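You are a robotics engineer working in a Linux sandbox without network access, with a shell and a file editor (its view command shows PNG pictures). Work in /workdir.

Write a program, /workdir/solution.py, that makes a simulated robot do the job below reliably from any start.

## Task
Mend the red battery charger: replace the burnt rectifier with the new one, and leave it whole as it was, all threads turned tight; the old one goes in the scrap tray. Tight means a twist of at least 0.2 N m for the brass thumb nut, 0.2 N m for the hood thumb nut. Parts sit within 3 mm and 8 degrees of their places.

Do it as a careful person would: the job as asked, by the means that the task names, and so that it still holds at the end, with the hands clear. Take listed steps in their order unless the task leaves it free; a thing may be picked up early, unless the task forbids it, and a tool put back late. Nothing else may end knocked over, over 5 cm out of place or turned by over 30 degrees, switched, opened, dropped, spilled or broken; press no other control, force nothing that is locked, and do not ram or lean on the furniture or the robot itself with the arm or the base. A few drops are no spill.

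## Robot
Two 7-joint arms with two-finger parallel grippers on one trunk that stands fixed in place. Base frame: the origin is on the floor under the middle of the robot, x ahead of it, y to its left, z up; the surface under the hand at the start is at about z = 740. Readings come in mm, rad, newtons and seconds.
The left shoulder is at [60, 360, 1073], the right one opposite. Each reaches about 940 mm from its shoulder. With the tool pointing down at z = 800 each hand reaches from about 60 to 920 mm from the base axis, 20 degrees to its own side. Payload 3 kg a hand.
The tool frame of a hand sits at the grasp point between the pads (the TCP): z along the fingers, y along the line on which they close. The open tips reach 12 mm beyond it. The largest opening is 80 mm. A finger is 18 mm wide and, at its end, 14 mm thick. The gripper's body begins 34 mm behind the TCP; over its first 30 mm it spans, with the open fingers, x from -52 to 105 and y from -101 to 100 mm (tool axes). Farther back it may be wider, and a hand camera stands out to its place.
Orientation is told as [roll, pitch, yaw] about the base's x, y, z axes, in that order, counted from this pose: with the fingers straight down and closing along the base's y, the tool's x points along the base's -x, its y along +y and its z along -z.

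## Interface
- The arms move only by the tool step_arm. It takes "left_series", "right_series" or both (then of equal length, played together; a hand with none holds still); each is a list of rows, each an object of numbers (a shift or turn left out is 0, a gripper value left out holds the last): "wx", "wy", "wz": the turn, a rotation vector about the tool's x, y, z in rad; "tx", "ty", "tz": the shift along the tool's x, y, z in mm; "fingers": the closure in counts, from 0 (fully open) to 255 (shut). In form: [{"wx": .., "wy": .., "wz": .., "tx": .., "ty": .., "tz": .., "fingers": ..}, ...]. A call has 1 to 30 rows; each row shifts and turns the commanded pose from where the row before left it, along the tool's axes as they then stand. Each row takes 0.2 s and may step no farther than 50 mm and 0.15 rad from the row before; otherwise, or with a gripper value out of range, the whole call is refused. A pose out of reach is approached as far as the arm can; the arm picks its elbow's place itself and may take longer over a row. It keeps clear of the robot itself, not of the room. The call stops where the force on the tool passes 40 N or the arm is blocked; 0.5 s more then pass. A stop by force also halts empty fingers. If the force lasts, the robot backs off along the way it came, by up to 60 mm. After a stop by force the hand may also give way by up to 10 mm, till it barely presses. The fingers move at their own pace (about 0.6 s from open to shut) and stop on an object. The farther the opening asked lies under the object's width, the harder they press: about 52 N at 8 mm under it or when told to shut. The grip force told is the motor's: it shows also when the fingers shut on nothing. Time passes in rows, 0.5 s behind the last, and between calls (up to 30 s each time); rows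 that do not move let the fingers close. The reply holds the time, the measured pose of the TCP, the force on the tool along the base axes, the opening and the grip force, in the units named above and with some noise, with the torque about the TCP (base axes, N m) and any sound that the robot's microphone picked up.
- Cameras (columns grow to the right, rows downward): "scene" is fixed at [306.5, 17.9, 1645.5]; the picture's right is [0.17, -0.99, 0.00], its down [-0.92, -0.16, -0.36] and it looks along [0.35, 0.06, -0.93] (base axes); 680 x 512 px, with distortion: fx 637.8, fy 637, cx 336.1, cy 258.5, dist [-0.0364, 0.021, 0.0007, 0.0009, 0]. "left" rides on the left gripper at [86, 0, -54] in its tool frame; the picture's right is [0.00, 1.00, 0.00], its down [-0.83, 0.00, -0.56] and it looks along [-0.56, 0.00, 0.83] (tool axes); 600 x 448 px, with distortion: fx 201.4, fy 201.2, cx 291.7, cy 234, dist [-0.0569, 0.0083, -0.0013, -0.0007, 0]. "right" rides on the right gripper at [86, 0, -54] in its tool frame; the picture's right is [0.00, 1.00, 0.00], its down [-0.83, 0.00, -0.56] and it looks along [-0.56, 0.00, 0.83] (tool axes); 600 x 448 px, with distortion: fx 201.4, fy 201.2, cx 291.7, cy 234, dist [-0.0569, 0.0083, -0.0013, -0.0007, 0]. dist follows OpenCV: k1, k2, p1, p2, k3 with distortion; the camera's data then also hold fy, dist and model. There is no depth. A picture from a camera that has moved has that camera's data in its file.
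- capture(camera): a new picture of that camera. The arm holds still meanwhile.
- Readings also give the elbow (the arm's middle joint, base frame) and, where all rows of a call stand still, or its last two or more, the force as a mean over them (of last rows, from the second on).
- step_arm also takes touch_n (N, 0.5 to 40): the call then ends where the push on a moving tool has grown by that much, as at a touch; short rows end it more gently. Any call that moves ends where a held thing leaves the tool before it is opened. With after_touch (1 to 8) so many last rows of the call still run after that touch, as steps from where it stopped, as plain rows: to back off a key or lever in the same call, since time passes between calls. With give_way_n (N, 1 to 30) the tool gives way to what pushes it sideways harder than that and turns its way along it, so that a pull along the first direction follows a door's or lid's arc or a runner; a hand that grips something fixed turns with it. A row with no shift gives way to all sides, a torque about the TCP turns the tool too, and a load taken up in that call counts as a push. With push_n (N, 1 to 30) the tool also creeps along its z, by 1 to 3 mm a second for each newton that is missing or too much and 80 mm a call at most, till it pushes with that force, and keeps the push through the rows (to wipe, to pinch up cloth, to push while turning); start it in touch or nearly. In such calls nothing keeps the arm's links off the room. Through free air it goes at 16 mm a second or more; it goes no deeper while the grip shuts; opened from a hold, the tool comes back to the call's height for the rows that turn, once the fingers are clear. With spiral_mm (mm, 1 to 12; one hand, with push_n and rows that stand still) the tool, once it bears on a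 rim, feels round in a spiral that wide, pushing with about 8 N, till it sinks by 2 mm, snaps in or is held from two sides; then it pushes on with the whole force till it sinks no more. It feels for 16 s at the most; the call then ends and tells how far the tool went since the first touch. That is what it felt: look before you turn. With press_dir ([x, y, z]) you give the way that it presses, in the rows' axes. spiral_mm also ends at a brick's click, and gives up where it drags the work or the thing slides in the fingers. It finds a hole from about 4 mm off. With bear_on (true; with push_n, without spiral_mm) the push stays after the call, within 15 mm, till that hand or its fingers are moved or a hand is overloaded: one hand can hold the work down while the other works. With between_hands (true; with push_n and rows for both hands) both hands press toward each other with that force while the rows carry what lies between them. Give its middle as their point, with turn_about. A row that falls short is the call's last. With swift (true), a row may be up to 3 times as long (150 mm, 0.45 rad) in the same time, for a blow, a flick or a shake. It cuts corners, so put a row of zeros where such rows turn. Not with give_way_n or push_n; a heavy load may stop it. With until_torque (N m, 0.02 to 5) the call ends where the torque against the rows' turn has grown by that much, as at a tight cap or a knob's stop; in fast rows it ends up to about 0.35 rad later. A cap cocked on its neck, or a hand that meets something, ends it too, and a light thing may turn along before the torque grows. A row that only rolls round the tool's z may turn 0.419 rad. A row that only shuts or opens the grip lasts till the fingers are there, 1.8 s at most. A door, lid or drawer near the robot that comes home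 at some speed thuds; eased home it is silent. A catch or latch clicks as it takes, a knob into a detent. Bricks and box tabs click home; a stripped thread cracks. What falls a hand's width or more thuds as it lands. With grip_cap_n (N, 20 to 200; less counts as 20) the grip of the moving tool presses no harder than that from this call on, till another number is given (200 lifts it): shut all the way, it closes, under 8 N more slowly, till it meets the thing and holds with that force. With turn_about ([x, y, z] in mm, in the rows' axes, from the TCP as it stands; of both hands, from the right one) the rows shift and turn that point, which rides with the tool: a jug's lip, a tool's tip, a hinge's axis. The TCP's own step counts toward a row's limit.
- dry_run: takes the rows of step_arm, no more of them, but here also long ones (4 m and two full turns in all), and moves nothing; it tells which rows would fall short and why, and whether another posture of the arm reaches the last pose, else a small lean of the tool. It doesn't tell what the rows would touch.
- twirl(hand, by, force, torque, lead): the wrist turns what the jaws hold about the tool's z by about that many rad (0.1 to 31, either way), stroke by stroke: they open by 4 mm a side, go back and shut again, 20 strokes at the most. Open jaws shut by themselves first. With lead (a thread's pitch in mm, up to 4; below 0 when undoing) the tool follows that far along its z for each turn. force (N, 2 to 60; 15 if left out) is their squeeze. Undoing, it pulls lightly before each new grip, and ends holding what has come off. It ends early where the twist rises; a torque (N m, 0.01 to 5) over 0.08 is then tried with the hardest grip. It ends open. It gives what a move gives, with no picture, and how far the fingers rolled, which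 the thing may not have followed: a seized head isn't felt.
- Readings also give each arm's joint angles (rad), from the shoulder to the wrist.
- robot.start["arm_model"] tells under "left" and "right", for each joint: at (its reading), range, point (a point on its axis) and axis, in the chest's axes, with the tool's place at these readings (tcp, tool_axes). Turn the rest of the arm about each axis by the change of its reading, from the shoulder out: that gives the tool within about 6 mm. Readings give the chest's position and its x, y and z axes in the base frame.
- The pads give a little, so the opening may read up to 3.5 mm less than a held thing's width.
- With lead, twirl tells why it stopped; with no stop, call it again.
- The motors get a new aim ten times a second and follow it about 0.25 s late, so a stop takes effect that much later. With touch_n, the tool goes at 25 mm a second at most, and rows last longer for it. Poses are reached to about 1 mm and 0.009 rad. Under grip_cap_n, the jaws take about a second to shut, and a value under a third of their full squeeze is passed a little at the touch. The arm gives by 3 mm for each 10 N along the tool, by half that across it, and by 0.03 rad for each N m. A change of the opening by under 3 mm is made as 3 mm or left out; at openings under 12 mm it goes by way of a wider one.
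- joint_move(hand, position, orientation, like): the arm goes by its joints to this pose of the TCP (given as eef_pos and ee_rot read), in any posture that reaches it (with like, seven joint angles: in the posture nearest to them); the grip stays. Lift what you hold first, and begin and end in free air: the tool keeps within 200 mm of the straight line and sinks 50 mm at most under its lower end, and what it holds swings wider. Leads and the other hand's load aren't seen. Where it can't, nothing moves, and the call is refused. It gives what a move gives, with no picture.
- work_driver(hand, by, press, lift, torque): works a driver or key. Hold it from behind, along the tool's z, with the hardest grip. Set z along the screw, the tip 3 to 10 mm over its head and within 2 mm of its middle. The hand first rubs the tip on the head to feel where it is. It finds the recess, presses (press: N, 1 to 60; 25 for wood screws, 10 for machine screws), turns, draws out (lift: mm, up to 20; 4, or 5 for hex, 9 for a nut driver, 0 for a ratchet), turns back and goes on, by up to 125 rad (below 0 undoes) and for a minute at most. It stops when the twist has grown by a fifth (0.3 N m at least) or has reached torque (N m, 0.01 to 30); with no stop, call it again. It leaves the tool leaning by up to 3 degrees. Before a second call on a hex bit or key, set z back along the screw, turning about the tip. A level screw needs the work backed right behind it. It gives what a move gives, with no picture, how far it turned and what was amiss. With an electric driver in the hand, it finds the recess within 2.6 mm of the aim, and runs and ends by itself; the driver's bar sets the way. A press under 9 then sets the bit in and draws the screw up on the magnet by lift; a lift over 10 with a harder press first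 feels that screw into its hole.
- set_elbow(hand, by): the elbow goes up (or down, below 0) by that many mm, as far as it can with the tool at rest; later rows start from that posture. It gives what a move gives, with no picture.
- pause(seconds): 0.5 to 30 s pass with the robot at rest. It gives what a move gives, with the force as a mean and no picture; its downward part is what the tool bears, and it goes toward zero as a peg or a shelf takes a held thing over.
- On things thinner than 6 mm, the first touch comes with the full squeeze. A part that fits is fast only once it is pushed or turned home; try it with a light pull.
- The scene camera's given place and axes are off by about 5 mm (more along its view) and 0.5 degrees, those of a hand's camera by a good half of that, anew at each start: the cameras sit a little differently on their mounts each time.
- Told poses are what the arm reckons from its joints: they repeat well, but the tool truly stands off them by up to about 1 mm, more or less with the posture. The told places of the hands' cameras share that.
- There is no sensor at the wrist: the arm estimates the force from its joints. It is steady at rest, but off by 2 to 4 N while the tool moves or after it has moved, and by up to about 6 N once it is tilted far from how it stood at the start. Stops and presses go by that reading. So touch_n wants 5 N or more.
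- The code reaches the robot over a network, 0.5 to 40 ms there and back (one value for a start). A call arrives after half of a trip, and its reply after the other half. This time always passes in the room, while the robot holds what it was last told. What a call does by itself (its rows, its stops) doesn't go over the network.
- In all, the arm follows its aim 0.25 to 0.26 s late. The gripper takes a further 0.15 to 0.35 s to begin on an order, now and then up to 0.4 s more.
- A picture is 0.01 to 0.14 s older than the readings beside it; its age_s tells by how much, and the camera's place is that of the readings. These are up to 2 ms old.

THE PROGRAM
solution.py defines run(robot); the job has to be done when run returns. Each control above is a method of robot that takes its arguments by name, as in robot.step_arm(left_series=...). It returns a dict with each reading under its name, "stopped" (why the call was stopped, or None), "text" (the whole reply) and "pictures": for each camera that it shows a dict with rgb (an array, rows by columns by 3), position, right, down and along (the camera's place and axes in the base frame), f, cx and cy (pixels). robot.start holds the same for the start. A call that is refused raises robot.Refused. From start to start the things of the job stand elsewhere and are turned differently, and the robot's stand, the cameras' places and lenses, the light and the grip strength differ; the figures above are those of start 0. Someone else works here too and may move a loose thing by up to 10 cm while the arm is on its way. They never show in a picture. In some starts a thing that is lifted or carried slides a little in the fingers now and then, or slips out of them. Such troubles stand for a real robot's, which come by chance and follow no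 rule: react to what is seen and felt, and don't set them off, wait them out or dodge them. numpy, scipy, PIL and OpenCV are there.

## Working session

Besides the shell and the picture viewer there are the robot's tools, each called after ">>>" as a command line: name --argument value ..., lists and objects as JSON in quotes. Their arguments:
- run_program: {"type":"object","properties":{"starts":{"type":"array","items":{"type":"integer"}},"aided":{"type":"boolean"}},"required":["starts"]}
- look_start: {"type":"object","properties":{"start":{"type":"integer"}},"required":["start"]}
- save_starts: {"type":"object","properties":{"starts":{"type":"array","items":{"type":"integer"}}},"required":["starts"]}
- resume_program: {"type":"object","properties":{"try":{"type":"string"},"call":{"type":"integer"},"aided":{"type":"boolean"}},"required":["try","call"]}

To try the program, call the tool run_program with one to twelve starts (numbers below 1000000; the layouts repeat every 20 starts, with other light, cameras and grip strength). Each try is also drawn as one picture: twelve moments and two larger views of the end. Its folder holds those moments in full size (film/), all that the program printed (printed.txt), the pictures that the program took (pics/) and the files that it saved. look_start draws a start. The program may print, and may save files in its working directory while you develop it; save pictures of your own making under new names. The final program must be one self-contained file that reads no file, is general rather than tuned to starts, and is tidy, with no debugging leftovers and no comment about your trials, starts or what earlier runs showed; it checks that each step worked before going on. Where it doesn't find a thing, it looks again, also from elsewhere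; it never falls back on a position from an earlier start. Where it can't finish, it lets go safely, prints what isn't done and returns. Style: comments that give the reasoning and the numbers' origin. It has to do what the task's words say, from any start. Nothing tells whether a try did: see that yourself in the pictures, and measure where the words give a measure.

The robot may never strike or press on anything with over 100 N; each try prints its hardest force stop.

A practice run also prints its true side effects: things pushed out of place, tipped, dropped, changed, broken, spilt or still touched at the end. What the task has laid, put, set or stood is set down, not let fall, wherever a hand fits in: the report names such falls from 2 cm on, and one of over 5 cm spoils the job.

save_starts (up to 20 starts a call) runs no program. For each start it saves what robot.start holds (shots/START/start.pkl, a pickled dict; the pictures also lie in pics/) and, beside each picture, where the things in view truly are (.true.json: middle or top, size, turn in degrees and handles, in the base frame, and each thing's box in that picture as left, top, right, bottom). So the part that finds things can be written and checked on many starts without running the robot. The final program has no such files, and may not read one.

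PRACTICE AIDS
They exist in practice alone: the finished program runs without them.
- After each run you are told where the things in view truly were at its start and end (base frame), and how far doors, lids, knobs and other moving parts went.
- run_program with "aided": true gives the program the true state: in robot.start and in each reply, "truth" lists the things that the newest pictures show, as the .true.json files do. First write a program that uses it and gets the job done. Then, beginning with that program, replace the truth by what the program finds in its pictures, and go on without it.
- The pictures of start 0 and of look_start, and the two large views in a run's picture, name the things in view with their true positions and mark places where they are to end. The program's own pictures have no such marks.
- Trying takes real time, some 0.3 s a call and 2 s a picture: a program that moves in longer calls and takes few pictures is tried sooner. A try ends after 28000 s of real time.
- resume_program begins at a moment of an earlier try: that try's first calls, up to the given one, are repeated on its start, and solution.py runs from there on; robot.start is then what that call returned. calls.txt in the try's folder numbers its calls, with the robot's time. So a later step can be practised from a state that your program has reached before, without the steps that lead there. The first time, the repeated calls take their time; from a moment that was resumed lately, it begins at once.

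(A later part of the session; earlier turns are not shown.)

```bash
cd /workdir && cat src/g_job.py | head -420
```

```text
# ---------------------------------------------------------------- the job

CARRY = 150             # TCP over the table on the way: above the handle (133) and all that is parked
TIGHT = 0.36            # N m: near twice what is asked, and under the 0.5 at which the pads slip
GENTLE, FIRM = 25, 200  # N of grip: a light part that slips out of a hard grip is shot away
SEEN = 0.28             # fits of the right thing score 0.35 to 0.8, fits to bare clutter under 0.25
PITCHES = np.radians([-28, -20, -10, 0, 15, 30, 40, 46, 52])    # beyond these the hand meets the table


class Job:
    def __init__(self, robot):
        self.robot = robot
        self.arms = [Arm(robot, 'left'), Arm(robot, 'right')]
        self.arm = self.worker = None
        self.nuts, self.hood, self.brass, self.sink, self.old, self.new = make_parts()
        self.parts = [*self.nuts, self.hood, self.brass, self.sink, self.old, self.new]
        self.new.seated = False
        self.table = 740.0                  # as the task gives it; measured below
        self.charger = self.board = self.tray = self.foam = self.bare = None
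        self.done = 0

    def steps(self):
        steps = [('find the charger', self.survey)]
        for nut in self.nuts:
            steps += [('undo a hood nut', self.undo, nut), ('lay that nut aside', self.bring, nut, self.park)]
        steps += [('lift off the hood', self.bring, self.hood, self.park),
                  ('look inside', self.look_inside),
                  ('undo the brass nut', self.undo, self.brass),
                  ('lay the brass nut aside', self.bring, self.brass, self.park),
                  ('take off the heat sink', self.bring, self.sink, self.park),
                  ('scrap the burnt rectifier', self.bring, self.old, self.scrap),
                  ('plug in the new rectifier', self.bring, self.new, self.mount),
                  ('put back the heat sink', self.bring, self.sink, self.mount),
                  ('screw the brass nut tight', self.fasten, self.brass),
                  ('put back the hood', self.bring, self.hood, self.mount)]
        steps += [('screw a hood nut tight', self.fasten, nut) for nut in self.nuts]
        return steps + [('see that the burnt rectifier is still in the tray', self.check_tray)]

    def mend(self):
        for name, action, *things in self.steps()[self.done:]:
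            action(*things)
            self.done += 1
            print('done:', name)
        self.rest(self.arm)

    # ------------------------------------------------------------ the arms

    def rest(self, arm):
        """Out to its own side and high up, clear of the other arm and of the cameras' view."""
        place = down((arm.shoulder[0] + 360, arm.shoulder[1] + 150 * arm.sign, self.table + 340), 0)
        arm.rise(self.table + 260)
        arm.go(place, 45)

    def other(self):
        return self.arms[self.arm is self.arms[0]]

    def use(self, arm):
        if arm is not self.arm:
            self.arm = arm
            self.rest(self.other())
            arm.rise(self.table + 260)

    def travel(self, T, opening=None):
        arm = self.arm
        height = self.table + (POST_TIP + 12 + arm.load.hold + 80 if arm.load is self.hood else CARRY)
        if norm(T[:2, 3] - arm.aim[:2, 3]) < 10 and angle_between(T, arm.aim) < 0.2:
            height = arm.aim[2, 3]
        elif arm.aim[2, 3] > height + 60:
            height += 60
        arm.travel(T, height, opening)

    def view_of(self, p, height, yaw=0.0, back=0.0):
        """A picture of point p from that height over the table, as near as the arm reaches."""
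        arm = self.arm
        xy = p[:2] - back * np.array([np.cos(yaw), np.sin(yaw)])
        out = xy - arm.shoulder
        xy = arm.shoulder + out * np.clip(norm(out), NEAR + 30, REACH - 20) / norm(out)
        low, high = arm.yaws(xy)
        T = down((*xy, self.table + height), yaw)
        self.travel(down(T[:3, 3], np.clip(arm.unwound(T), low, high)), None if arm.load else 80)
        return arm.look()

    def views_round(self, p, height, back=0.0):
        """Pictures of a point from four sides."""
        low, high = self.arm.yaws(p)
        yaws = np.linspace(low + 0.3, high - 0.3, 4)
        return [self.view_of(p, height, yaw, back) for yaw in (yaws if self.arm.yaw < yaws.mean() else yaws[::-1])]

    # ------------------------------------------------------------ finding the charger

    def survey(self):
        pictures = self.robot.start['pictures']
        views = [View(pictures['scene'])] + [View(pictures[a.side], a.tool) for a in self.arms]
        for height in (0, 300, 340):
            if height:
                for arm in self.arms:
                    self.use(arm)
                    views.append(self.view_of(arm.shoulder + [440, -200 * arm.sign], height))
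                self.rest(self.arm)
                views.append(View(self.robot.capture(camera='scene')['pictures']['scene']))
            for T in spots(views, 'red', self.hood.size, self.table + HOOD_TOP, np.array([550, 0]), 500, 1 + height // 150):
                if self.measure(flat((*T[:2, 3], self.table), wrap(yaw_of(T), PI))):
                    return
        raise Stuck('the charger was not found')

    def measure(self, charger):
        """Go and see whether that is the charger; if so, take stock of all that stands round it."""
        self.use(min(self.arms, key=lambda a: norm(charger[:2, 3] - a.shoulder)))
        front = self.view_of(charger[:3, 3], 270, back=190)
        charger = self.hood_in([front], charger)
        if charger is None:
            return False
        self.worker = min(self.arms, key=lambda a: norm(at(charger, [(*p, 0) for p in POSTS])[:, :2] - a.shoulder).max())
        if self.worker is not self.arm:
            self.use(self.worker)
            front = self.view_of(charger[:3, 3], 270, back=190)
        charger, views = self.calibrate(charger, 10, 0)
        if charger is None:
            return False
        self.charger = self.board = charger
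        self.table = charger[2, 3]
        front.remount(self.arm.mount)
        self.note_seats()
        self.map_table([front] + views)
        self.find_tray(views + [front])
        self.new.pose = self.foam = self.find_new(views + [front])
        self.new.last = charger[:3, 3]
        self.feel_table()
        self.use(self.other())
        self.calibrate(self.charger, 0, 5)
        return True

    def hood_in(self, views, near):
        """The charger's rough pose from the red of its hood."""
        for T in spots(views, 'red', self.hood.size, self.table + HOOD_TOP, near[:3, 3], 110, 1):
            if share(views, 'red', T, grid(np.arange(-50, 51, 20), np.arange(-75, 76, 15), (0,))) > 0.45:
                return flat((*T[:2, 3], self.table), wrap(yaw_of(T), PI))
        return None

    def calibrate(self, charger, hood_leeway, camera_leeway):
        """Look at the hood from four sides: that gives both its pose and the camera's mount. It
        cannot tell the camera's height from the hood's, so only one of the two is left free."""
        arm = self.arm
        views = self.views_round(charger[:3, 3], 200)
        guess = self.hood_in(views, charger)
        if guess is None:
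            return None, views

        def place(x):
            for v in views:
                v.remount(x[6:])
            return moved(CLOSED, nudged(guess, x[:6]))

        x, score = solve(views, place, np.zeros(12), [10, 10, hood_leeway, 0, 0, 0.1, 3, 3, camera_leeway, 0.005, 0.005, 0.005],
                         reaches=(12, 10, 8, 6, 5, 4, 3, 2, 2, 1.5, 1.5))
        if score < 0.35:
            return None, views
        arm.mount = x[6:]
        return nudged(guess, x[:6]), views

    def note_seats(self):
        for part in self.parts:
            if part.seated:
                part.pose = self.charger @ pose(part.seat)

    def map_table(self, views):
        """Note where the bare table top shows in any of the views, in cells of 5 mm."""
        steps = np.arange(-450, 451, 5.0)
        P = grid(steps, steps, (0,)) + self.board[:3, 3]
        colours = [np.log(v.colour(P) + 8) for v in views]
        hues = [c - c.mean(1, keepdims=True) for c in colours]
        seen = [v.shows(P) for v in views]
        local = at(inv(self.board), P)
        near = seen[0] & (local[:, 0] < -120) & (norm(local) < 300)
        hue, light = np.median(hues[0][near], 0), np.median(colours[0][near])
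        bare = np.any([s & (norm(h - hue) < 0.075) & (np.abs(c.mean(1) - light) < 0.55)
                       for s, h, c in zip(seen, hues, colours)], 0)
        self.bare = cv2.medianBlur(bare.reshape(len(steps), -1).astype(np.uint8), 3)

    def find_tray(self, views, near=None, radius=350):
        near = self.charger[:3, 3] if near is None else near
        fits = [snap(views, TRAY, T, 8, np.arange(-0.15, 0.16, 0.05))
                for T in spots(views, 'silver', (80, 100), self.table + TRAY_RIM, near, radius, 3)]
        T, score = surest(fits)
        if score > 0.33:
            self.tray = T
        return score > 0.33

    def seek_tray(self):
        """Look for the tray where it was, then all round the charger."""
        places = [] if self.tray is None else [self.tray[:3, 3]]
        for p in places + list(self.charger[:3, 3] + 220 * ring(1, 0, n=6)[:, :3]):
            if self.find_tray([self.view_of(p, 230)], p, 200):
                return
        raise Stuck('the scrap tray was not found')

    def find_new(self, views):
        fits = [self.recognise(self.new, views, T @ pose((0, 0, -6)), 6)
                for T in spots(views, 'silver', (32, 32), self.table + 33, self.charger[:3, 3], 350)]
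        T, score = surest(fits)
        return T if score > 0.35 else None

    def feel_table(self):
        """Touch the table with the fingertips; what the camera made of its height was off by the
        error of the camera's own height."""
        arm = self.arm
        spot = self.free_spot(self.nuts[0], down(UP * 7, 0))
        self.travel(lifted(spot, self.table + 12 + 25), 30)
        error = arm.lower(self.table + 12 - 25) - 25
        arm.shift(UP * 30)
        if abs(error) > 22:
            raise Stuck('the table is not where the camera shows it')
        arm.mount[2] -= error
        self.table += error
        for name in ('charger', 'board', 'tray', 'foam'):
            if getattr(self, name) is not None:
                setattr(self, name, pose(UP * error) @ getattr(self, name))
        self.new.pose = self.foam
        self.note_seats()

    def look_inside(self):
        """The hood looks the same from both ends; the transformer and the brass nut tell which is which."""
        self.use(self.worker)
        view = self.approach(self.charger @ down(UP * 185, -self.arm.sign * PI / 2), 80)
        ends = [self.charger @ flat((0, 0, 0), yaw) for yaw in (0, PI)]
        self.charger = max(ends, key=lambda T: self.recognise(self.brass, [view], T @ pose(self.brass.seat), 4)[1])
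        if self.charger is ends[1]:
            self.hood.pose = self.hood.pose @ flat((0, 0, 0), PI)
            for nut in self.nuts:
                nut.seat = nut.seat * [-1, -1, 1]
        self.note_seats()

    def find_charger(self, views, far=False):
        """Follow the charger, which stands loose: near its last place, or as far as it may have been moved."""
        model = CHASSIS if not self.hood.seated else moved(HOOD, pose(self.hood.seat))
        turns = np.arange(-0.2, 0.21, 0.025)
        for within, yaws in [(3, (-0.01, 0.01)), (25, turns)] + [(110, turns)] * far:
            T, score = snap(views, model, self.charger, within, yaws)
            if score > 0.36:
                self.charger = T
                self.note_seats()
                return True
        return False

    def refind_charger(self):
        if not self.find_charger(self.views_round(self.charger[:3, 3], 210)[::2], far=True):
            raise Stuck('the charger is no longer where it was')

    def approach(self, T, opening=None):
        """Go to a pose over the charger and take a picture, which brings the charger's pose up to date."""
        self.travel(T, opening)
        view = self.arm.look()
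        if not self.find_charger([view]):
            over = inv(self.charger) @ T
            self.refind_charger()
            self.travel(self.charger @ over, opening)
            view = self.arm.look()
        return view

    # ------------------------------------------------------------ what is in the way

    def blocks(self, but=None):
        """All known things as boxes: a frame, the corners in it, and the top's height."""
        t, c = self.table, self.charger
        boxes = [(self.board, (-105, -250), (105, 210), t + BOARD_TOP), (c, (-74, -60), (-60, 0), t + 50),
                 (c, (-60, -84), (60, 84), t + 15), (c, (-14, -4), (14, 63), t + 72), (c, (-27, 8), (27, 52), t + 58),
                 (c @ pose((*STUD, 0)), (-17, -17), (17, 17), t + 49), (c @ pose((*STUD, 0)), (-2, -2), (2, 2), t + STUD_TIP)]
        boxes += [(c, (x - 1.5, -84), (x + 1.5, 84), t + WALL_TOP) for x in (-59, 59)]
        boxes += [(c @ pose((*p, 0)), (-4, -4), (4, 4), t + POST_TIP) for p in POSTS]
        if self.foam is not None:
            boxes.append((self.foam, (-22, -22), (22, 22), t + 21))
        if self.tray is not None:
            boxes.append((self.tray, (-40, -50), (40, 50), t + TRAY_FLOOR))
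            boxes += [(self.tray, (x - 2, -50), (x + 2, 50), t + TRAY_RIM) for x in (-38, 38)]
            boxes += [(self.tray, (-40, y - 2), (40, y + 2), t + TRAY_RIM) for y in (-48, 48)]
        for part in self.parts:
            if part is not but and part.pose is not None and part.grip is None:
                half = np.array(part.size) / 2 + (part is not self.hood)
                boxes.append((flat(part.pose[:3, 3], yaw_of(part.pose)), -half, half, part.pose[2, 3] + part.top))
                if part is self.hood:
                    boxes.append((part.pose, (-7, -46), (7, 46), part.pose[2, 3] + 34))
        return boxes

    def ground(self, but=None, margin=0.0):
        return Ground(self.board[:3, 3], self.bare, self.blocks(but), margin)

    def free_spots(self, part, grip, start, arms, pitch=0.0, room=0):
        """Tool poses of the first of these arms that put the part on bare table, within reach of them all,
        and leave the hand free to open. Those nearest to start come first, unless they have less than
        the wanted room round them or cramp the arm."""
        ground, tool = self.ground(part, 10), down((0, 0, 0), 0, pitch)
        height = -min(at(tool @ grip, part.hull)[:, 2].min(), at(tool, FINGER)[:, 2].min())
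        steps = np.arange(-440, 441, 10.0)
        P = grid(steps, steps, (height,)) + self.board[:3, 3]
        P = P[(ground.room(P) > min(part.size) / 2 + 22) & (P[:, 0] < self.charger[0, 3])]
        for arm in arms:
            P = P[norm(P[:, :2] - arm.shoulder) < REACH - 50]
        if part is self.hood:               # the tray and the new rectifier have to stay within reach of the fingers
            for T in (self.tray, self.new.pose):
                P = P if T is None else P[norm(P[:, :2] - T[:2, 3]) > 205]
        rim = grid(*[np.linspace(-s / 2 - 15, s / 2 + 15, s // 10 + 5) for s in part.size], (0,))
        cramped = np.maximum(NEAR + 2 * room - norm(P[:, :2] - arms[0].shoulder), 0) + np.maximum(room - ground.room(P), 0)
        for p in P[np.argsort(norm(P[:, :2] - start[:2, 3]) + 4 * cramped)]:
            for quarters in (0,) if part is self.hood else (0, 1, -1, 2):
                tool = down(p, yaw_of(start) + quarters * PI / 2, pitch)
                if arms[0].reaches(tool) and ground.room(at(tool @ grip, rim)).min() > 0:
                    gap, unknown = ground.clearance(tool, part.span + 20)
                    if gap > -1 and unknown < 0.02:
                        yield tool

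    def free_spot(self, part, grip, for_both=False):
        for tool in self.free_spots(part, grip, self.arm.aim, [self.arm] + [self.other()] * for_both):
            return tool
        raise Stuck(f'there is no room on the table for the {part.name}')

    # ------------------------------------------------------------ seeing a part

    def recognise(self, part, views, T, within):
        """The part's pose near T if it stands upright there, and how sure that is."""
        T = flat(T[:3, 3], yaw_of(T))
        yaws = np.arange(-0.2, 0.21, 0.1 if part.ways == 4 else 0.025) if part.ways else (0,)
        T, score = snap(views, part.model, T, within, yaws)
        if part.ways == 4:
            T = max((T @ flat((0, 0, 0), k * PI / 2) for k in range(4)),
                    key=lambda T: share(views, 'red', T, DOT + grid((-1, 1), (-1, 1), (0,))))
            T, score = fit(views, part.model, T, [2, 2, 0, 0, 0, 0.05])
        face = grid(*[np.array([-0.25, 0.25]) * s for s in part.size], (part.top,))
        return T, score * (0.6 + 0.4 * ramp(share(views, part.colour, T, face), 0.15, 0.6))

    def floors(self, part, ground, near, radius):
        """Points on which a lost part may rest: on the known things, at the foot of a step against which
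        it leans, part way down its stud, or with its pins in the foam."""
        steps = np.arange(-radius, radius + 0.1, 2.0)
        P = grid(steps, steps, (0,)) + near
        P[:, 2] = ground.height(P)
        feet = np.c_[P[:, :2], ground.height(P[:, None] + ring(0.4 * part.span, 0)[:, :3]).min(1)]
        floors = [P, feet[np.abs(P[:, 2] - feet[:, 2] - 15) < 12],
                  at(self.charger, grid(part.seat[:1], part.seat[1:2], np.arange(part.seat[2] + part.foot, part.tip, 2.0)))]
        if part.ways and self.foam is not None:
            floors.append(at(self.foam, grid((-4, -2, 0, 2, 4), (-4, -2, 0, 2, 4), (part.foot,))))
        P = np.vstack(floors)
        return P[norm(P[:, :2] - near[:2]) <= radius]

    def search(self, part, near):
        """Find a part that has fallen or been moved, however it lies: first round the place where it was
        last known to be, then farther off."""
        part.pose, part.last, part.seated, part.checked = None, near, False, True
        ground, best = self.ground(part), (None, 0.0)
        enough = 0.42 if part is self.hood else SEEN        # the hood's long edges fit many things
        farther = near + 170 * ring(1, 0, n=6)[:, :3]
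        for p in [near, *farther[~ground.unknown[ground.cells(farther)]]]:
            if self.arm.load is None:
                self.use(min(self.arms, key=lambda a: max(norm(p[:2] - a.shoulder), REACH - 90) - (a is self.arm)))
            views = self.views_round(p, 240) if part is self.hood else self.views_round(p, CARRY, 30)
            if norm(p[:2] - self.charger[:2, 3]) < 120:
                self.find_charger(views)                    # the fall may have shifted it
            if part is self.hood:
                best = surest([best, locate_hood(views, part, p, self.table, yaw_of(self.charger))])
            else:
                best = surest([best, self.pick_out(part, views, p)])
            if best[1] > enough:
                break
        if best[1] < enough - 0.05:
            raise Stuck(f'the {part.name} was not found')
        part.pose = best[0]

    def pick_out(self, part, views, p):
        """The likeliest pose of a small part in views of point p, and how sure that is. What is seen
        from afar has to hold up from close by."""
        ground, fits = self.ground(part), []
        for radius in (20, 125, 125):
            floors = self.floors(part, ground, p, radius)
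            for T, _ in fits[1:]:
                floors = floors[norm(floors - T[:3, 3]) > 25]
            T, score = locate(views, part, floors, ground)
            if score > 0.2 and norm(T[:2, 3] - p[:2]) > 45:
                close = self.views_round(T[:3, 3], CARRY, 30)
                T, score = surest([(T, 0.0), locate(close, part, self.floors(part, ground, T[:3, 3], 10), ground)])
            fits.append((T, score))
            if score > SEEN + 0.1 or T is None and radius > 20:
                break
        return surest(fits)

    def confirm(self, part):
        """See whether a part that was just let go stands where it was put; if not, find how it lies."""
        meant = part.pose
        T, score = self.recognise(part, [self.arm.look()], meant, 8)
        if score > SEEN:
            part.pose = T
        else:
            self.search(part, meant[:3, 3])
        return tilt_of(part.pose) < 0.1 and norm(part.pose[:3, 3] - meant[:3, 3]) < 4

    def check_grip(self, part, view):
        """Measure how the part sits in the fingers. Tells how far it leans."""
        hand = [view.from_tool()]
        steps = np.arange(-12, 12.1, 1.0)
        shifts = grid(steps, (0,), steps)
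        best = fit(hand, part.model, part.grip, [2, 0.5, 0.3 if part is not self.hood else 2, 0, 0.03, 0.02 * bool(part.ways)])
        for lean in np.arange(-0.6, 0.61, 0.15) if best[1] < 0.45 else ():
            T = nudged(part.grip, np.array([0, 0, 0, 0, lean, 0]))
            T = nudged(T, np.r_[shifts[sweep(hand, part.model, T, shifts).argmax()], 0, 0, 0])
            T, score = fit(hand, part.model, T, [2, 0.5, 2, 0, 0.1, 0.02 * bool(part.ways)])
            if score > max(best[1] * 1.25, 0.45):
                best = T, score
        if best[1] > 0.3:
            part.grip = best[0]
        return np.arccos(min(1, abs(part.grip[2, 2])))

    # ------------------------------------------------------------ taking and putting

    def bring(self, part, put):
        """Get the part to where put sets it, taking it up again wherever it falls."""
        misses = 0
        for _ in range(20):
            try:
                if part.grip is None:
                    if part.pose is None:
```

```bash
cd /workdir && sed -n 412,840p src/g_job.py; cat src/z_run.py
```

```text
    # ------------------------------------------------------------ taking and putting

    def bring(self, part, put):
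        """Get the part to where put sets it, taking it up again wherever it falls."""
        misses = 0
        for _ in range(20):
            try:
                if part.grip is None:
                    if part.pose is None:
                        self.search(part, part.last)
                    if part.model is NUT and self.on_thread(part):      # a pull would lift the charger
                        if put == self.mount:
                            return
                        self.undo(part)
                        continue
                    options = self.grips(part, put)
                    if not options and part is self.old and self.in_tray(part):
                        return
                    if not options or misses % 4 == 3:
                        misses += not self.rescue(part, misses)
                        continue
                    if not self.take(part, *options[misses // 2 % len(options)]):
                        misses += 1
                        continue
                if put(part):
                    return
            except Dropped:
                print(f'the {part.name} slipped out of the fingers')
                part.last = (self.arm.tool @ part.grip)[:3, 3]
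                self.arm.load = part.grip = part.pose = None
                self.arm.run([jaws(part.span + 12)])
            except Blocked:
                if self.hood.seated or self.hood.pose is None:
                    raise
                self.search(self.hood, self.hood.pose[:3, 3])       # the only loose thing that is that high
        raise Stuck(f'the {part.name} would not go into its place')

    def grips(self, part, put):
        """Ways to take an upright part from above, the best first: an arm and a tool pose."""
        if tilt_of(part.pose) > (0.7 if part is self.hood else 0.13):
            return []
        frame = part.pose if part is self.hood else flat(part.pose[:3, 3], yaw_of(part.pose))
        inside = part in (self.sink, self.old, self.new) and norm(at(inv(self.charger), frame[:3, 3])[:2] - STUD) < 5
        if inside or part is self.hood:     # between the walls the fingers only fit across the charger
            yaws = np.array([-PI / 2, PI / 2]) + inside * (yaw_of(self.charger) - yaw_of(frame))
        else:
            yaws = np.arange(0, 2 * PI - 0.01, PI / 2 if part.ways else PI / 6)
        options, ground = [], self.ground(part, 3)
        for arm, yaw in product(self.arms, yaws):
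            tool = frame @ down(UP * part.hold, yaw)
            gap, unknown = (0, 0) if inside else ground.clearance(tool, part.span + 12)
            if arm.reaches(tool) and gap > -1.5:
                goals = [tool]
                if put == self.mount:
                    goals = self.seatings(arm, part, inv(tool) @ frame)
                elif put == self.scrap:
                    goals = self.over_tray(arm, part)
                swing = min([abs(arm.unwound(T) - arm.unwound(tool)) for T in goals], default=20)
                cost = swing + 20 * unknown + 4 * (arm is not self.worker)
                options.append((cost + 0.2 * abs(arm.unwound(tool) - np.mean(arm.yaws(tool[:3, 3]))), arm, tool))
        return [o[1:] for o in sorted(options, key=lambda o: o[0])]

    def hover(self, part, tool, gap):
        """The tool raised till its fingertips are that far above the part."""
        return pose(UP * (at(part.pose, part.hull)[:, 2].max() + gap - at(tool, FINGER)[:, 2].min())) @ tool

    def take(self, part, arm, tool):
        self.use(arm)
        opening = part.span + (24 if part is self.hood else 12)
        if part.seated:
            view = self.approach(self.hover(part, tool, 34), opening)
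        else:
            self.travel(self.hover(part, tool, 34), opening)
            view = arm.look()
        if part is self.hood and tilt_of(part.pose) > 0.02:
            T, score = fit([view], part.model, part.pose, [2, 2, 0, 0, 0, 0.02])
            found = T @ inv(part.pose) @ tool
        else:
            T, score = self.recognise(part, [view], part.pose, 8)
            found = down(at(T, UP * part.hold), yaw_of(tool) + wrap(yaw_of(T) - yaw_of(part.pose), PI / 2))
        if score > SEEN:
            part.pose, tool = T, found
        elif not part.checked:
            self.search(part, part.pose[:3, 3])
            return False
        return self.close_on(part, tool, opening, part.span, part.span)

    def close_on(self, part, tool, opening, least, most):
        """Go down round the part and grip it; it has to prove as wide as it should be."""
        arm = self.arm
        part.checked = False
        arm.settle(self.hover(part, tool, 4))
        if arm.lower(tool[2, 3]) < 3:
            arm.grip(least, FIRM if part is self.hood else GENTLE)
            if least - 4 < arm.width < most + 4:
                self.hold(part)
                return True
            arm.run([jaws(opening)])
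        arm.shift(UP * 45, 10)
        return False

    def odd_grips(self, part):
        """Ways to take a small part however it lies, each with the pitch at which to set it down again.
        Pitching turns the part by up to 80 degrees, from which it settles on its next face; so the
        best ways stand it up from its side, or lay it on its side from its back."""
        axes, core = part.pose[:3, :3], at(part.pose, UP * part.core)
        hull = at(part.pose, part.hull) - core
        square = min(axes.T[:2], key=lambda a: abs(a[2])) if part.ways else axes[:, 2]
        if abs(square[2]) > 0.99:           # a round part on its face: what counts is the wall beside it
            square = self.charger[:3, 0]
        ground, options = self.ground(part, 1.5), {}
        for yaw in np.arctan2(square[1], square[0]) + np.arange(24) * PI / 12:
            across = turn(UP * yaw) @ Y
            cosines, side = np.abs(across @ axes), hull @ across
            askew = np.arccos(min(1, max(*cosines, 0 if part.ways else norm(cosines[:2]))))
            middle = core + across * (side.max() + side.min()) / 2
            for pitch, x, z, spare in product(PITCHES, (0, 3, -3, 5, -5, -6.5), (2, 6, 9, 11), (12, 7)):
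                tool = down(middle, yaw, pitch) @ pose((-x, 0, -z))
                opening = np.ptp(side) + spare
                gap, unknown = ground.clearance(tool, opening)
                if gap < 0.7:
                    continue
                grip = inv(tool) @ part.pose
                cost = 2 / min(9 - abs(x), 12 - z) + 2 * askew + 0.3 * abs(pitch) + 20 * unknown + 4 / spare + 0.4 / gap
                ends = []
                for end in PITCHES if askew < 0.12 else [pitch]:    # an askew part turns as the fingers shut
                    T = down((0, 0, 0), 0, end)
                    fall = at(T @ grip, part.hull)[:, 2].min() - at(T, hand_points(opening))[:, 2].min()
                    face, lean = round(tilt_of(T @ grip) / (PI / 2)), abs(wrap(tilt_of(T @ grip), PI / 2))
                    ends.append((4 * face + 3 * lean + 20 * max(lean - 0.33, 0) + 0.7 * max(fall + 1, 0), end))
                options.setdefault((yaw, pitch), []).append((cost + min(ends)[0], tool, opening, min(ends)[1]))
        return [min(alike, key=lambda o: o[0]) for alike in options.values()]

    def rescue(self, part, skip):
        """Take a part that has fallen over or lies in a corner, and put it on the open table, turned as
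        far toward upright as the hand can. Ways that were tried in vain are skipped."""
        ways = [(cost + 0.5 * (arm is not self.arm), arm, tool, opening, end)
                for cost, tool, opening, end in ([] if part is self.hood else self.odd_grips(part))
                for arm in self.arms if arm.reaches(tool)]
        ways.sort(key=lambda w: w[0])
        for _, arm, tool, opening, end in ways[skip:] + ways[:skip]:
            grip = inv(tool) @ part.pose
            spots = islice(self.free_spots(part, grip, tool, [arm], end, room=100), 0, 12, 3)
            spot = next((T for T in spots if arm.could_visit([tool, T], self.table + CARRY)), None)
            if spot is None:
                continue
            self.use(arm)
            self.travel(self.hover(part, tool, 30), opening)
            T, score = fit([arm.look()], part.model, part.pose, [1.5, 1.5, 0, 0, 0, 0.03])
            if score > SEEN:
                part.pose, tool = T, T @ inv(grip)
            if not self.close_on(part, tool, opening, 10, opening - 5):
                self.search(part, part.pose[:3, 3])
                return False
            self.set_down(part, spot)
            self.search(part, part.pose[:3, 3])
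            return True
        raise Stuck(f'the {part.name} lies where the fingers cannot get at it')

    def hold(self, part):
        part.grip = inv(self.arm.tool) @ part.pose
        part.grip[1, 3] = 0                 # the fingers centre it
        self.arm.load = part

    def lift(self, part):
        """Draw the part straight up, slowly as long as it may be on its stud."""
        if part.pose is not None:
            part.pose, part.seated = None, False
            self.arm.shift(UP * (min(part.free, 50) + 6), 6, grip_cap_n=FIRM if part is self.hood else GENTLE)

    def let_go(self, part):
        arm = self.arm
        part.pose, part.grip, arm.load = arm.tool @ part.grip, None, None
        arm.run([jaws(arm.width + 12)])
        arm.shift(UP * 45, 15)

    def set_down(self, part, tool):
        """Lower the part till it stands; a slide in the fingers makes that come early."""
        self.lift(part)
        self.travel(pose(UP * 25) @ tool)
        if self.arm.lower(tool[2, 3], 6) > 20:
            raise Stuck(f'something is in the way of the {part.name}')
        z = (tool @ part.grip)[2, 3]
        self.let_go(part)
        part.pose = flat((*part.pose[:2, 3], z), yaw_of(part.pose))

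    def park(self, part, for_both=False):
        self.set_down(part, self.free_spot(part, level(part.grip), for_both))
        self.confirm(part)
        return True

    def over_tray(self, arm, part):
        """The tool poses that stand the part in the middle of the tray, the best first."""
        if self.tray is None:
            return []
        p = self.tray[:3, 3] + UP * (TRAY_FLOOR - TRAY_RIM - part.foot + part.hold)
        ground, options = self.ground(part, 1), []
        for T in (down(p, yaw) for yaw in arm.yaw + np.arange(0, 2 * PI, PI / 12)):
            gap, unknown = ground.clearance(T, part.span + 12)
            if arm.reaches(T) and gap > 0:
                options.append((abs(arm.unwound(T) - arm.yaw) + 20 * unknown, T))
        return [T for _, T in sorted(options, key=lambda o: o[0])]

    def scrap(self, part):
        self.lift(part)
        if self.tray is None:
            self.seek_tray()
        for _ in range(4):
            tools = self.over_tray(self.arm, part)
            if not tools:
                return not self.park(part, for_both=True)
            p = tools[0][:3, 3]
            self.travel(pose(UP * 75) @ tools[0])
            if not self.find_tray([self.arm.look()], p, 110):
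                self.seek_tray()
            if norm(self.tray[:2, 3] - p[:2]) < 4:
                self.set_down(part, tools[0])
                self.confirm(part)
                return self.in_tray(part)
        return False

    def in_tray(self, part):
        return self.tray is not None and np.all(np.abs(at(inv(self.tray), part.pose[:3, 3]) + 8 * UP) < (34, 44, 14))

    def check_tray(self):
        self.seek_tray()
        self.travel(self.hover(self.old, down(self.old.pose[:3, 3], self.arm.yaw), 110))
        self.confirm(self.old)
        if not self.in_tray(self.old):
            self.bring(self.old, self.scrap)

    def stroke(self, arm, nut):
        """The lower of the two yaws, half a turn apart, between which a nut is worked. Beside the
        handle the fingers have to open along its end, 0.62 rad off the charger's axes."""
        low, high = arm.yaws(at(self.charger, nut.seat))
        start = (low + high - PI) / 2
        if nut in self.nuts:
            start += wrap(yaw_of(self.charger) - 0.62 - start, PI)
        return float(np.clip(start, low + 0.02, high - PI - 0.02))

    def seatings(self, arm, part, grip):
        """The tool poses from which this arm can put the part, held so, on its seat."""
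        seat = self.charger @ pose(part.seat)
        if part.ways:
            tools = [seat @ inv(grip)]
        else:
            yaws = np.array([-PI / 2, PI / 2]) + yaw_of(seat) if part is self.sink else self.stroke(arm, part) + np.array([0, PI])
            tools = [pose(seat[:3, 3] - at(down((0, 0, 0), yaw), grip[:3, 3])) @ down((0, 0, 0), yaw) for yaw in yaws]
        if part is self.new:
            tools = [T for T in tools if abs(np.sin(yaw_of(T) - yaw_of(seat))) > 0.9]
        tools = [T for T in tools if arm.reaches(T)]
        return sorted(tools, key=lambda T: abs(arm.unwound(T) - arm.yaw))

    def mount(self, part):
        """Put a part on its stud or studs, and feel and see that it has gone all the way down."""
        arm = self.arm
        if not self.seatings(arm, part, level(part.grip)):
            return not self.park(part, for_both=True)
        rest = part.seat[2] + THREAD * (part.model is NUT)  # a nut stays on the start of its thread
        self.lift(part)
        tool = self.seatings(arm, part, level(part.grip))[0]
        if part is self.hood:                               # it hides the chassis
            self.travel(pose(UP * (part.free + 12)) @ tool)
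            view = arm.look()
        else:
            view = self.approach(pose(UP * (part.free + 22)) @ tool)
        leans = self.check_grip(part, view) > 0.09
        tools = self.seatings(arm, part, level(part.grip) if part is not self.hood else part.grip)
        if leans or not tools:
            return not self.park(part, for_both=True)
        z = tools[0][2, 3] + rest - part.seat[2]
        arm.settle(pose(UP * (part.free + 4)) @ tools[0])
        for _ in range(3):
            left = arm.lower(z, 6)
            if left < 4.5:
                break
            arm.run([{}] * 3, push_n=8, spiral_mm=4)
        if not -4 < left < 4.5:
            arm.rise(tools[0][2, 3] + part.free + 12, 8)
            self.park(part)
            self.refind_charger()
            return False
        self.let_go(part)
        seat = self.charger @ pose((*part.seat[:2], rest))
        part.pose = flat(seat[:3, 3], yaw_of(part.pose))
        part.seated = self.confirm(part) and (not part.ways or angle_between(part.pose, seat) < 0.14)
        return part.seated

    # ------------------------------------------------------------ threads

    def on_thread(self, nut):
        off = at(inv(self.charger), nut.pose[:3, 3]) - nut.seat
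        return tilt_of(nut.pose) < 0.13 and norm(off[:2]) < 2.5 and -3 < off[2] < THREAD + 2

    def centre_on(self, nut, yaw, raised):
        """Bring the open fingers round a nut that sits so far above its seat, and shut them. Gives the
        tool's pose for a nut that is home, or None if the nut isn't there."""
        arm = self.arm
        for _ in range(3):
            view = self.approach(down(at(self.charger, nut.seat + UP * (raised + nut.hold + 42)), yaw), nut.span + 11)
            T = self.charger @ pose(nut.seat + UP * raised)
            seen, score = self.recognise(nut, [view], T, 5)
            tool = down(at(seen if score > SEEN else T, UP * (nut.hold - raised)), yaw)
            arm.settle(pose(UP * (raised + 15)) @ tool)
            if arm.lower(tool[2, 3] + raised) < 2.5:
                arm.grip(nut.span, FIRM)
                if abs(arm.width - nut.span) < 4:
                    return tool
                arm.run([jaws(nut.span + 11)])
            arm.shift(UP * 20, 10)
        return None

    def new_grip(self, nut, tool, yaw):
        """Open, turn back to that yaw and grip again at the tool's place. The fingers' backs clear
        the handle only if the hand goes up by 12 mm for the way back."""
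        arm = self.arm
        up = arm.path(down(tool[:3, 3] + 12 * UP, arm.yaw), 40)
        arm.run([jaws(nut.span + 11)] + up + rolls(yaw - arm.yaw) + [{'tz': 6.0}] * 2 + [jaws(arm.empty)])

    def comes_along(self):
        """Pull by 2 mm: a free nut follows, one on its thread holds the hand back."""
        arm = self.arm
        z = arm.tool[2, 3]
        arm.run([{'tz': -2.0}, {}])
        return arm.tool[2, 3] - z > 1.1

    def undo(self, nut):
        self.use(self.worker)
        arm = self.arm
        low = self.stroke(arm, nut)
        raised = np.clip(nut.pose[2, 3] - self.table - nut.seat[2], 0, THREAD)
        home = self.centre_on(nut, low, raised)
        for _ in range(30):
            if home is None or abs(arm.width - nut.span) > 4:
                raise Stuck(f'the {nut.name} is not between the fingers')
            raised = min(raised + PITCH / 2, THREAD)
            arm.run(rolls(PI))
            if raised > THREAD / 2 and self.comes_along():
                nut.pose = flat(arm.tool[:3, 3] - UP * nut.hold, yaw_of(arm.tool))
                self.hold(nut)
                return
            self.new_grip(nut, pose(UP * raised) @ home, low)
        raise Stuck(f'the {nut.name} does not come off')

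    def fasten(self, nut):
        for _ in range(3):
            self.bring(nut, self.mount)
            raised = self.tighten(nut)
            if raised is None:
                self.search(nut, at(self.charger, nut.seat))
            elif raised < THREAD / 2:
                nut.pose, nut.seated = self.charger @ pose(nut.seat), True
                return
            else:                           # tight too soon: it has jammed
                nut.pose = self.charger @ pose(nut.seat + UP * raised)
                self.undo(nut)
        raise Stuck(f'the {nut.name} does not get tight on its seat')

    def tighten(self, nut):
        """Screw a nut down till it is tight. Gives how much of the thread was left by the count of
        turns, or None if it did not get tight."""
        self.use(self.worker)
        arm = self.arm
        low = self.stroke(arm, nut)
        home = self.centre_on(nut, low + PI, THREAD)
        if home is None:
            return None
        raised, idle, twists = THREAD, [0.1], [0, 0]
        for _ in range(36):
            caught = raised < THREAD
            if not caught:
                arm.run([{'tz': 1.5}])      # about 5 N, for the thread to catch
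            far = raised > 2 * PITCH
            stopped = arm.run(rolls(-PI, 0.41 if far else 0.2), until_torque=0.32 if far else 0.24)
            if stopped or arm.twist - np.median(idle) > 0.25:
                twists.append(self.snug(np.median(idle), low))
                if twists[-1] > TIGHT or sorted(twists)[-2] > 0.75 * TIGHT:
                    break
            else:
                idle.append(arm.twist)
            if not caught:
                arm.run([{'tz': -1.5}])
                caught = not self.comes_along()
                if not caught:
                    arm.run([{'tz': 2.0}])
            raised = max(raised - caught * (low + PI - arm.yaw) * PITCH / (2 * PI), 0)
            self.new_grip(nut, pose(UP * raised) @ home, low + PI)
        else:
            raised = None
        arm.run([jaws(nut.span + 11)])
        arm.shift(UP * 45, 15)
        print(f'{nut.name}: turned with up to {max(twists):.2f} N m')
        return raised

    def snug(self, idle, low):
        """Turn on in small steps and give the highest twist, as a mean of four readings; single
        ones scatter by 0.07 N m. Pads that slip over a corner of the nut bite again within 0.8 rad."""
        arm, readings, best = self.arm, [], 0.0
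        while arm.yaw > low - 0.2 and len(readings) < 24 and best < TIGHT:
            arm.run(rolls(-0.04) + [{}])
            readings.append(arm.twist - idle)
            if len(readings) >= 4:
                best = max(best, np.mean(readings[-4:]))
                if best < 0.15:
                    break
        return best

    def give_up(self, why):
        """Set down what is in the hand, let go and get clear."""
        print(f'stopped: {why}')
        print('not done:', '; '.join(step[0] for step in self.steps()[self.done:]))
        arm = self.arm
        if arm is None:
            return
        troubles = (Stuck, Dropped, self.robot.Refused)
        with suppress(*troubles):
            if arm.load:
                self.set_down(arm.load, self.free_spot(arm.load, level(arm.load.grip)))
        with suppress(*troubles):
            if arm.load:                    # no way to a free spot: down on whatever is below
                arm.lower(self.table + 12)
        arm.load = None
        with suppress(*troubles):
            arm.run([jaws(arm.width + 11)])
            self.rest(arm)


def run(robot):
    job = Job(robot)
    try:
        job.mend()
    except (Stuck, robot.Refused) as why:
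        job.give_up(why)
```

```bash
cd /workdir && cat src/d_kit.py src/e_find.py
```

```text
# ---------------------------------------------------------------- the kit
# Sizes in mm, measured on the parts. The charger's frame lies on the table under
# the hood's middle, x from its front to its back, y along the handle.

HOOD_TOP, WALL_TOP, POST_TIP = 99.0, 96.5, 114.0
POSTS = [(-42.0, 70.0), (42.0, -70.0)]
STUD, STUD_TIP = (0.0, -35.7), 95.0
PITCH, THREAD = 0.7, 5.0            # M4; a nut comes free this far above its seat


def outline(a, b, z=0.0, step=5.0, corner=0.0):
    return np.vstack([line((s * a, corner - b, z), (s * a, b - corner, z), step=step) for s in (1, -1)]
                     + [line((corner - a, s * b, z), (a - corner, s * b, z), step=step) for s in (1, -1)])


def stud_model(xy, tip):
    return np.vstack([ring(1.7, tip, n=8, xy=xy), flanks(2, tip - 13, tip, xy, 2)])


NUT = np.vstack([ring(12.75, 7, 1, 24, rim=1), ring(12.75, -3, -1, 24, rim=1), flanks(12.75, -3, 7),
                 ring(2.5, 7, 1, 10), ring(2.4, -7, -1, 10),
                 ring(7.5, -7, -1, 20, rim=0.4), flanks(7.5, -7, -3, step=1, outline=2)])       # the collar below
SINK = np.vstack([ring(21, -9.5, -1, 40, rim=1), flanks(21, -9.5, 9.5, step=3),
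                  ring(3.1, 9.5), ring(8, 9.5), ring(3.1, -9.5, -1)])
DOT = np.array([-11.5, -11.5, 6.0])         # a rectifier's red dot, as it has to lie in the charger
RECTIFIER = np.vstack([block((-15.9, -15.9, -6), (15.9, 15.9, 6)), ring(3.3, 6), ring(3.3, -6, -1),
                       ring(2.7, 6, n=8, xy=DOT[:2])]
                      + [flanks(0.9, -15, -7, p, 2.5, 2) for p in grid((-10.3, 10.3), (-10.3, 10.3))])     # the pins
HOOD = outline(62, 88, step=4)
CLOSED = np.vstack([outline(62, 88, HOOD_TOP, 4)] + [ring(12.75, HOOD_TOP + 13.9, n=24, xy=p) for p in POSTS])
CHASSIS = np.vstack(
    [line((s * x, -84, WALL_TOP), (s * x, 84, WALL_TOP), step=6) for s in (1, -1) for x in (57.8, 60.4)]
    + [line((s * 57.8, t * 84, 15), (s * 57.8, t * 84, WALL_TOP), -s * X, t * Y, 6) for s, t in grid((1, -1), (1, -1))]
    + [line((-57, s * 84, 15), (57, s * 84, 15), step=6) for s in (1, -1)]
    + [moved(outline(13.9, 32.7, 71.6, 4), pose((0, 29.4, 0)))]         # the transformer's core
    + [stud_model(p, POST_TIP) for p in POSTS])
TRAY = outline(40, 50, 0, 3, 10)
TRAY_RIM, TRAY_FLOOR, BOARD_TOP = 29.0, 13.0, 9.0


def ramp(value, zero, one):
    return np.clip((value - zero) / (one - zero), 0, 1)


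def tint(name, rgb):
    """How well a colour fits a kind, from 0 to 1. Ratios are used, since the light changes;
    the cameras' casts move them by under a tenth."""
    r, g, b = np.moveaxis(rgb + 8, -1, 0)
    light, warm, green = (r + g + b) / 3, r / b, 2 * g / (r + b)
    plain = ramp(green, 1.12, 1.06) * ramp(green, 0.86, 0.92)
    if name == 'red':
        return ramp(r / g, 1.3, 1.5) * ramp(g / b, 1.45, 1.25)
    if name == 'gold':
        return ramp(warm, 1.9, 2.5) * ramp(g / b, 1.5, 1.9)
    if name == 'silver':
        return plain * ramp(warm, 1.35, 1.15) * ramp(light, 70, 100)
    if name == 'black':
        return ramp(light, 55, 35)
    return plain * ramp(warm, 1.6, 1.35) * ramp(light, 190, 85)     # dark things glint grey


class Part:
    """A loose thing. Heights count from its origin: top (its upper face), foot (what it stands
    on), hold (the TCP; the fingertips then stay 2 to 4 mm above the foot or the seat) and core
    (the middle of what the pads press on)."""

    def __init__(self, name, model, colour, size, top, foot, hold, span, ways, seat, core=0.0):
        self.name, self.model, self.colour, self.size = name, model, colour, size
        self.top, self.foot, self.hold, self.span, self.core = top, foot, hold, span, core
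        rim = model[:, :3]
        self.hull = np.vstack([rim, rim + UP * foot, UP * 34] if model is HOOD else [rim, UP * foot])
        self.ways = ways            # in how many directions it can be gripped; 0 if round
        self.seat = np.array(seat, float)       # its place in the charger
        self.tip = POST_TIP if seat[2] >= HOOD_TOP else STUD_TIP        # of the stud that it sits on
        self.free = self.tip - (-6 if model is RECTIFIER else foot) - seat[2]   # so far over its seat it is clear
        self.pose = None            # where it was last seen or put
        self.last = None            # where to begin the search while it is lost
        self.grip = None            # its pose in the tool's frame while it is held
        self.seated = True
        self.checked = False        # its pose comes fresh from a search from all sides


def make_parts():
    nuts = [Part('hood nut', NUT, 'dark', (24, 24), 7, -7, 7.3, 25, 0, (*p, HOOD_TOP + 7), 2.5) for p in POSTS]
    return (nuts,
            Part('hood', HOOD, 'red', (124, 176), 0, -80, 29, 14, 2, (0, 0, HOOD_TOP)),
            Part('brass nut', NUT, 'gold', (24, 24), 7, -7, 7.5, 25, 0, (*STUD, 87), 2.5),
            Part('heat sink', SINK, 'black', (38, 38), 9.5, -9.5, 11.5, 42, 0, (*STUD, 70.5)),
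            Part('burnt rectifier', RECTIFIER, 'dark', (32, 32), 6, -15, 9.5, 32, 4, (*STUD, 55)),
            Part('new rectifier', RECTIFIER, 'silver', (32, 32), 6, -15, 10, 32, 4, (*STUD, 55)))


# ---------------------------------------------------------------- finding

def spots(views, colour, size, z, near, radius, count=4):
    """Likely poses of a patch of that colour and size at height z, the best first."""
    cell = max(1.5, min(size) / 25)
    steps = np.arange(-radius - max(size), radius + max(size), cell)
    xy = grid(steps, steps).reshape(len(steps), len(steps), 2)
    P = np.dstack([xy + near[:2], np.full(xy.shape[:2], z)])
    seen = [v.shows(P).astype(np.float32) for v in views]
    likely = sum(tint(colour, v.colour(P)) * s for v, s in zip(views, seen)).astype(np.float32)
    seen = sum(seen)
    band = max(6, min(size) / 6)
    steps = np.arange(-int(0.75 * max(size) / cell) - 5, int(0.75 * max(size) / cell) + 6) * cell
    best, yaws = np.full(seen.shape, -1.0), np.zeros(seen.shape)
    for yaw in np.arange(0, PI / 2 - 0.01, PI / 12) if size[0] == size[1] else np.arange(0, PI - 0.01, PI / 36):
        beyond = (np.abs(grid(steps, steps) @ turn(UP * yaw)[:2, :2]) - np.array(size) / 2).max(1)
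        shares = []
        for zone in (beyond < 0, (beyond > 2) & (beyond < 2 + band)):
            kernel = (zone / zone.sum()).reshape(len(steps), -1).astype(np.float32)
            shares.append(cv2.filter2D(likely, -1, kernel) / np.maximum(cv2.filter2D(seen, -1, kernel), 0.8))
        score = shares[0] - 0.8 * shares[1]
        yaws, best = np.where(score > best, yaw, yaws), np.maximum(score, best)
    best[norm(xy) > radius] = -1
    found = []
    while len(found) < count and best.max() > 0.2:
        i = np.unravel_index(best.argmax(), best.shape)
        found.append(flat(P[i], yaws[i]))
        best[norm(xy - xy[i]) < 0.7 * min(size)] = -1
    return found


def snap(views, model, T, within, yaws=(0,), dz=0.0):
    """The best fit of a level model within so many mm of T and at these turns from it."""
    steps = np.arange(-within, within + 0.1, 1.0 if within < 9 else 1.5 if within < 50 else 2.5)
    shifts = grid(steps, steps, (0,))
    tries = []
    for yaw in yaws:
        turned = nudged(T, np.array([0, 0, 0, 0, 0, yaw]))
        scores = sweep(views, model, turned, shifts)
        tries.append((scores.max(), nudged(turned, np.r_[shifts[scores.argmax()], 0, 0, 0])))
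    tries.sort(key=lambda t: -t[0])
    leeway = [3, 3, dz, 0, 0, 0.1 if len(yaws) > 1 else 0]
    return surest(fit(views, model, T, leeway) for _, T in tries[:3])


def share(views, colour, T, points):
    """How much of these points of a thing at T has that colour."""
    P = at(T, points)
    seen = [tint(colour, v.colour(P))[v.shows(P)] for v in views]
    return float(np.concatenate(seen + [[0]]).mean())


def locate(views, part, floors, ground):
    """The best fit of a small part that lies any way up on one of these points, and how sure that is."""
    seen = np.array([ground.in_sight(v, floors + 10 * UP) for v in views])
    patch = floors[:, None] + grid((-4, 4), (-4, 4), (10,))
    likely = sum(tint(part.colour, v.colour(patch)).mean(1) * s for v, s in zip(views, seen))
    keep = likely > 0.3 * np.maximum(seen.sum(0), 1)
    floors, seen = floors[keep], seen[:, keep]
    if not len(floors):
        return None, 0.0

    def likeliest(R):
        T = pose(-UP * (part.hull @ R[2]).min(), R)
        scores = sum(sweep([v], part.model[::2], T, floors) * s for v, s in zip(views, seen))
        scores /= np.maximum(seen.sum(0), 2)
        k = scores.argmax()
        return scores[k], pose(floors[k]) @ T, [v for v, s in zip(views, seen[:, k]) if s]

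    fits = []
    for tilt, count in ((0, 2), (180, 2), (90, 8), (20, 2), (55, 3), (130, 2), (160, 2)):
        yaws = 24 if tilt % 180 else 6 if part.ways else 1      # a square repeats after 90 degrees, a disc at once
        tries = [likeliest(turn(UP * k * PI / 12) @ turn(X * np.radians(tilt))) for k in range(yaws)]
        for _, guess, some in sorted(tries, key=lambda t: -t[0])[:count]:
            leans = tilt % 90 > 0
            T, score = fit(some, part.model, guess, [2, 2, 1.0, 0.15 * leans, 0.15 * leans, 0.1])
            # A wrong model finds more edges if it may lean, or sink into what it lies on.
            score *= 0.9 if leans else ramp(abs(T[2, 3] - guess[2, 3]), 4.5, 2)
            colour = share(some, part.colour, T, 0.7 * part.hull + 0.3 * part.core * UP)
            fits.append((T, score * min(1, len(some) / 2) * (0.6 + 0.4 * colour)))
    return surest(fits)


def locate_hood(views, hood, near, table, heading):
    """The hood near a point, on the table or askew on the chassis, and how sure that is. It looks the
    same from both ends, so it is taken to have turned by less than a quarter from that heading."""
    fits = []
    for z in table + np.array([80, HOOD_TOP, 120, 140]):
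        for T in spots(views, 'red', hood.size, z, near, 200, 1):
            T = flat(T[:3, 3], heading + wrap(yaw_of(T) - heading, PI))
            fits.append(fit(views, HOOD, T, [8, 8, 4, 0, 0, 0.1], reaches=(10, 8, 6, 4, 3, 2, 2, 1.5)))
            for lean in grid((-0.3, 0, 0.3), (-0.3, 0, 0.3), (0,)):
                askew, score = fit(views, HOOD, T @ pose(R=turn(lean)), [15, 15, 15, 0.2, 0.2, 0.1],
                                   reaches=(16, 14, 12, 10, 8, 6, 4, 3, 2, 2, 1.5))
                fits.append((askew, 0.83 * score))
    top = grid(np.arange(-50, 51, 20), np.arange(-75, 76, 15), (0,))
    return surest((T, s * ramp(share(views, 'red', T, top), 0.3, 0.6)) for T, s in fits)


# ---------------------------------------------------------------- what is in the way

class Ground:
    """A map of the bench in cells of 1 mm: the heights of the known things, grown by a margin, and
    the places where something unknown stands (neither a known thing nor bare table shows there)."""

    HALF = 450
    UNKNOWN = 125           # how high unknown things are taken to be

    def __init__(self, middle, bare, blocks, margin=0.0):
        self.table, self.corner = middle[2], middle[:2] - self.HALF
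        self.z = np.full((2 * self.HALF + 1,) * 2, self.table, np.float32)
        for T, (x0, y0), (x1, y1), top in sorted(blocks, key=lambda b: b[3]):
            x0, y0, x1, y1 = x0 - margin, y0 - margin, x1 + margin, y1 + margin
            corners = at(T, [(x0, y0, 0), (x1, y0, 0), (x1, y1, 0), (x0, y1, 0)])[:, :2] - self.corner
            cv2.fillConvexPoly(self.z, np.round(corners[:, ::-1]).astype(np.int32), float(top))
        bare = cv2.resize(bare, self.z.shape, interpolation=cv2.INTER_NEAREST) > 0
        known = self.z > self.table + 1
        self.unknown = ~bare & ~known
        self.gaps = cv2.distanceTransform(np.pad(bare & ~known, 1).astype(np.uint8), cv2.DIST_L2, 5)[1:-1, 1:-1]

    def cells(self, P):
        i = np.clip(np.round(P[..., :2] - self.corner).astype(int), 0, 2 * self.HALF)
        return i[..., 0], i[..., 1]

    def height(self, P):
        return self.z[self.cells(P)]

    def room(self, P):
        """How far these points lie from the nearest thing."""
        return self.gaps[self.cells(P)]

    def clearance(self, tool, opening):
        """How far the gripper stays above the known things, and how much of it hangs low over others."""
        P = at(tool, hand_points(opening))
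        cells = self.cells(P)
        return (P[:, 2] - self.z[cells]).min(), np.mean(self.unknown[cells] & (P[:, 2] < self.table + self.UNKNOWN))

    def in_sight(self, view, P):
        rays = P[:, None] + np.linspace(0.07, 0.65, 80)[:, None] * (view.eye - P[:, None])
        return view.shows(P) & (self.height(rays) < rays[..., 2]).all(1)
```

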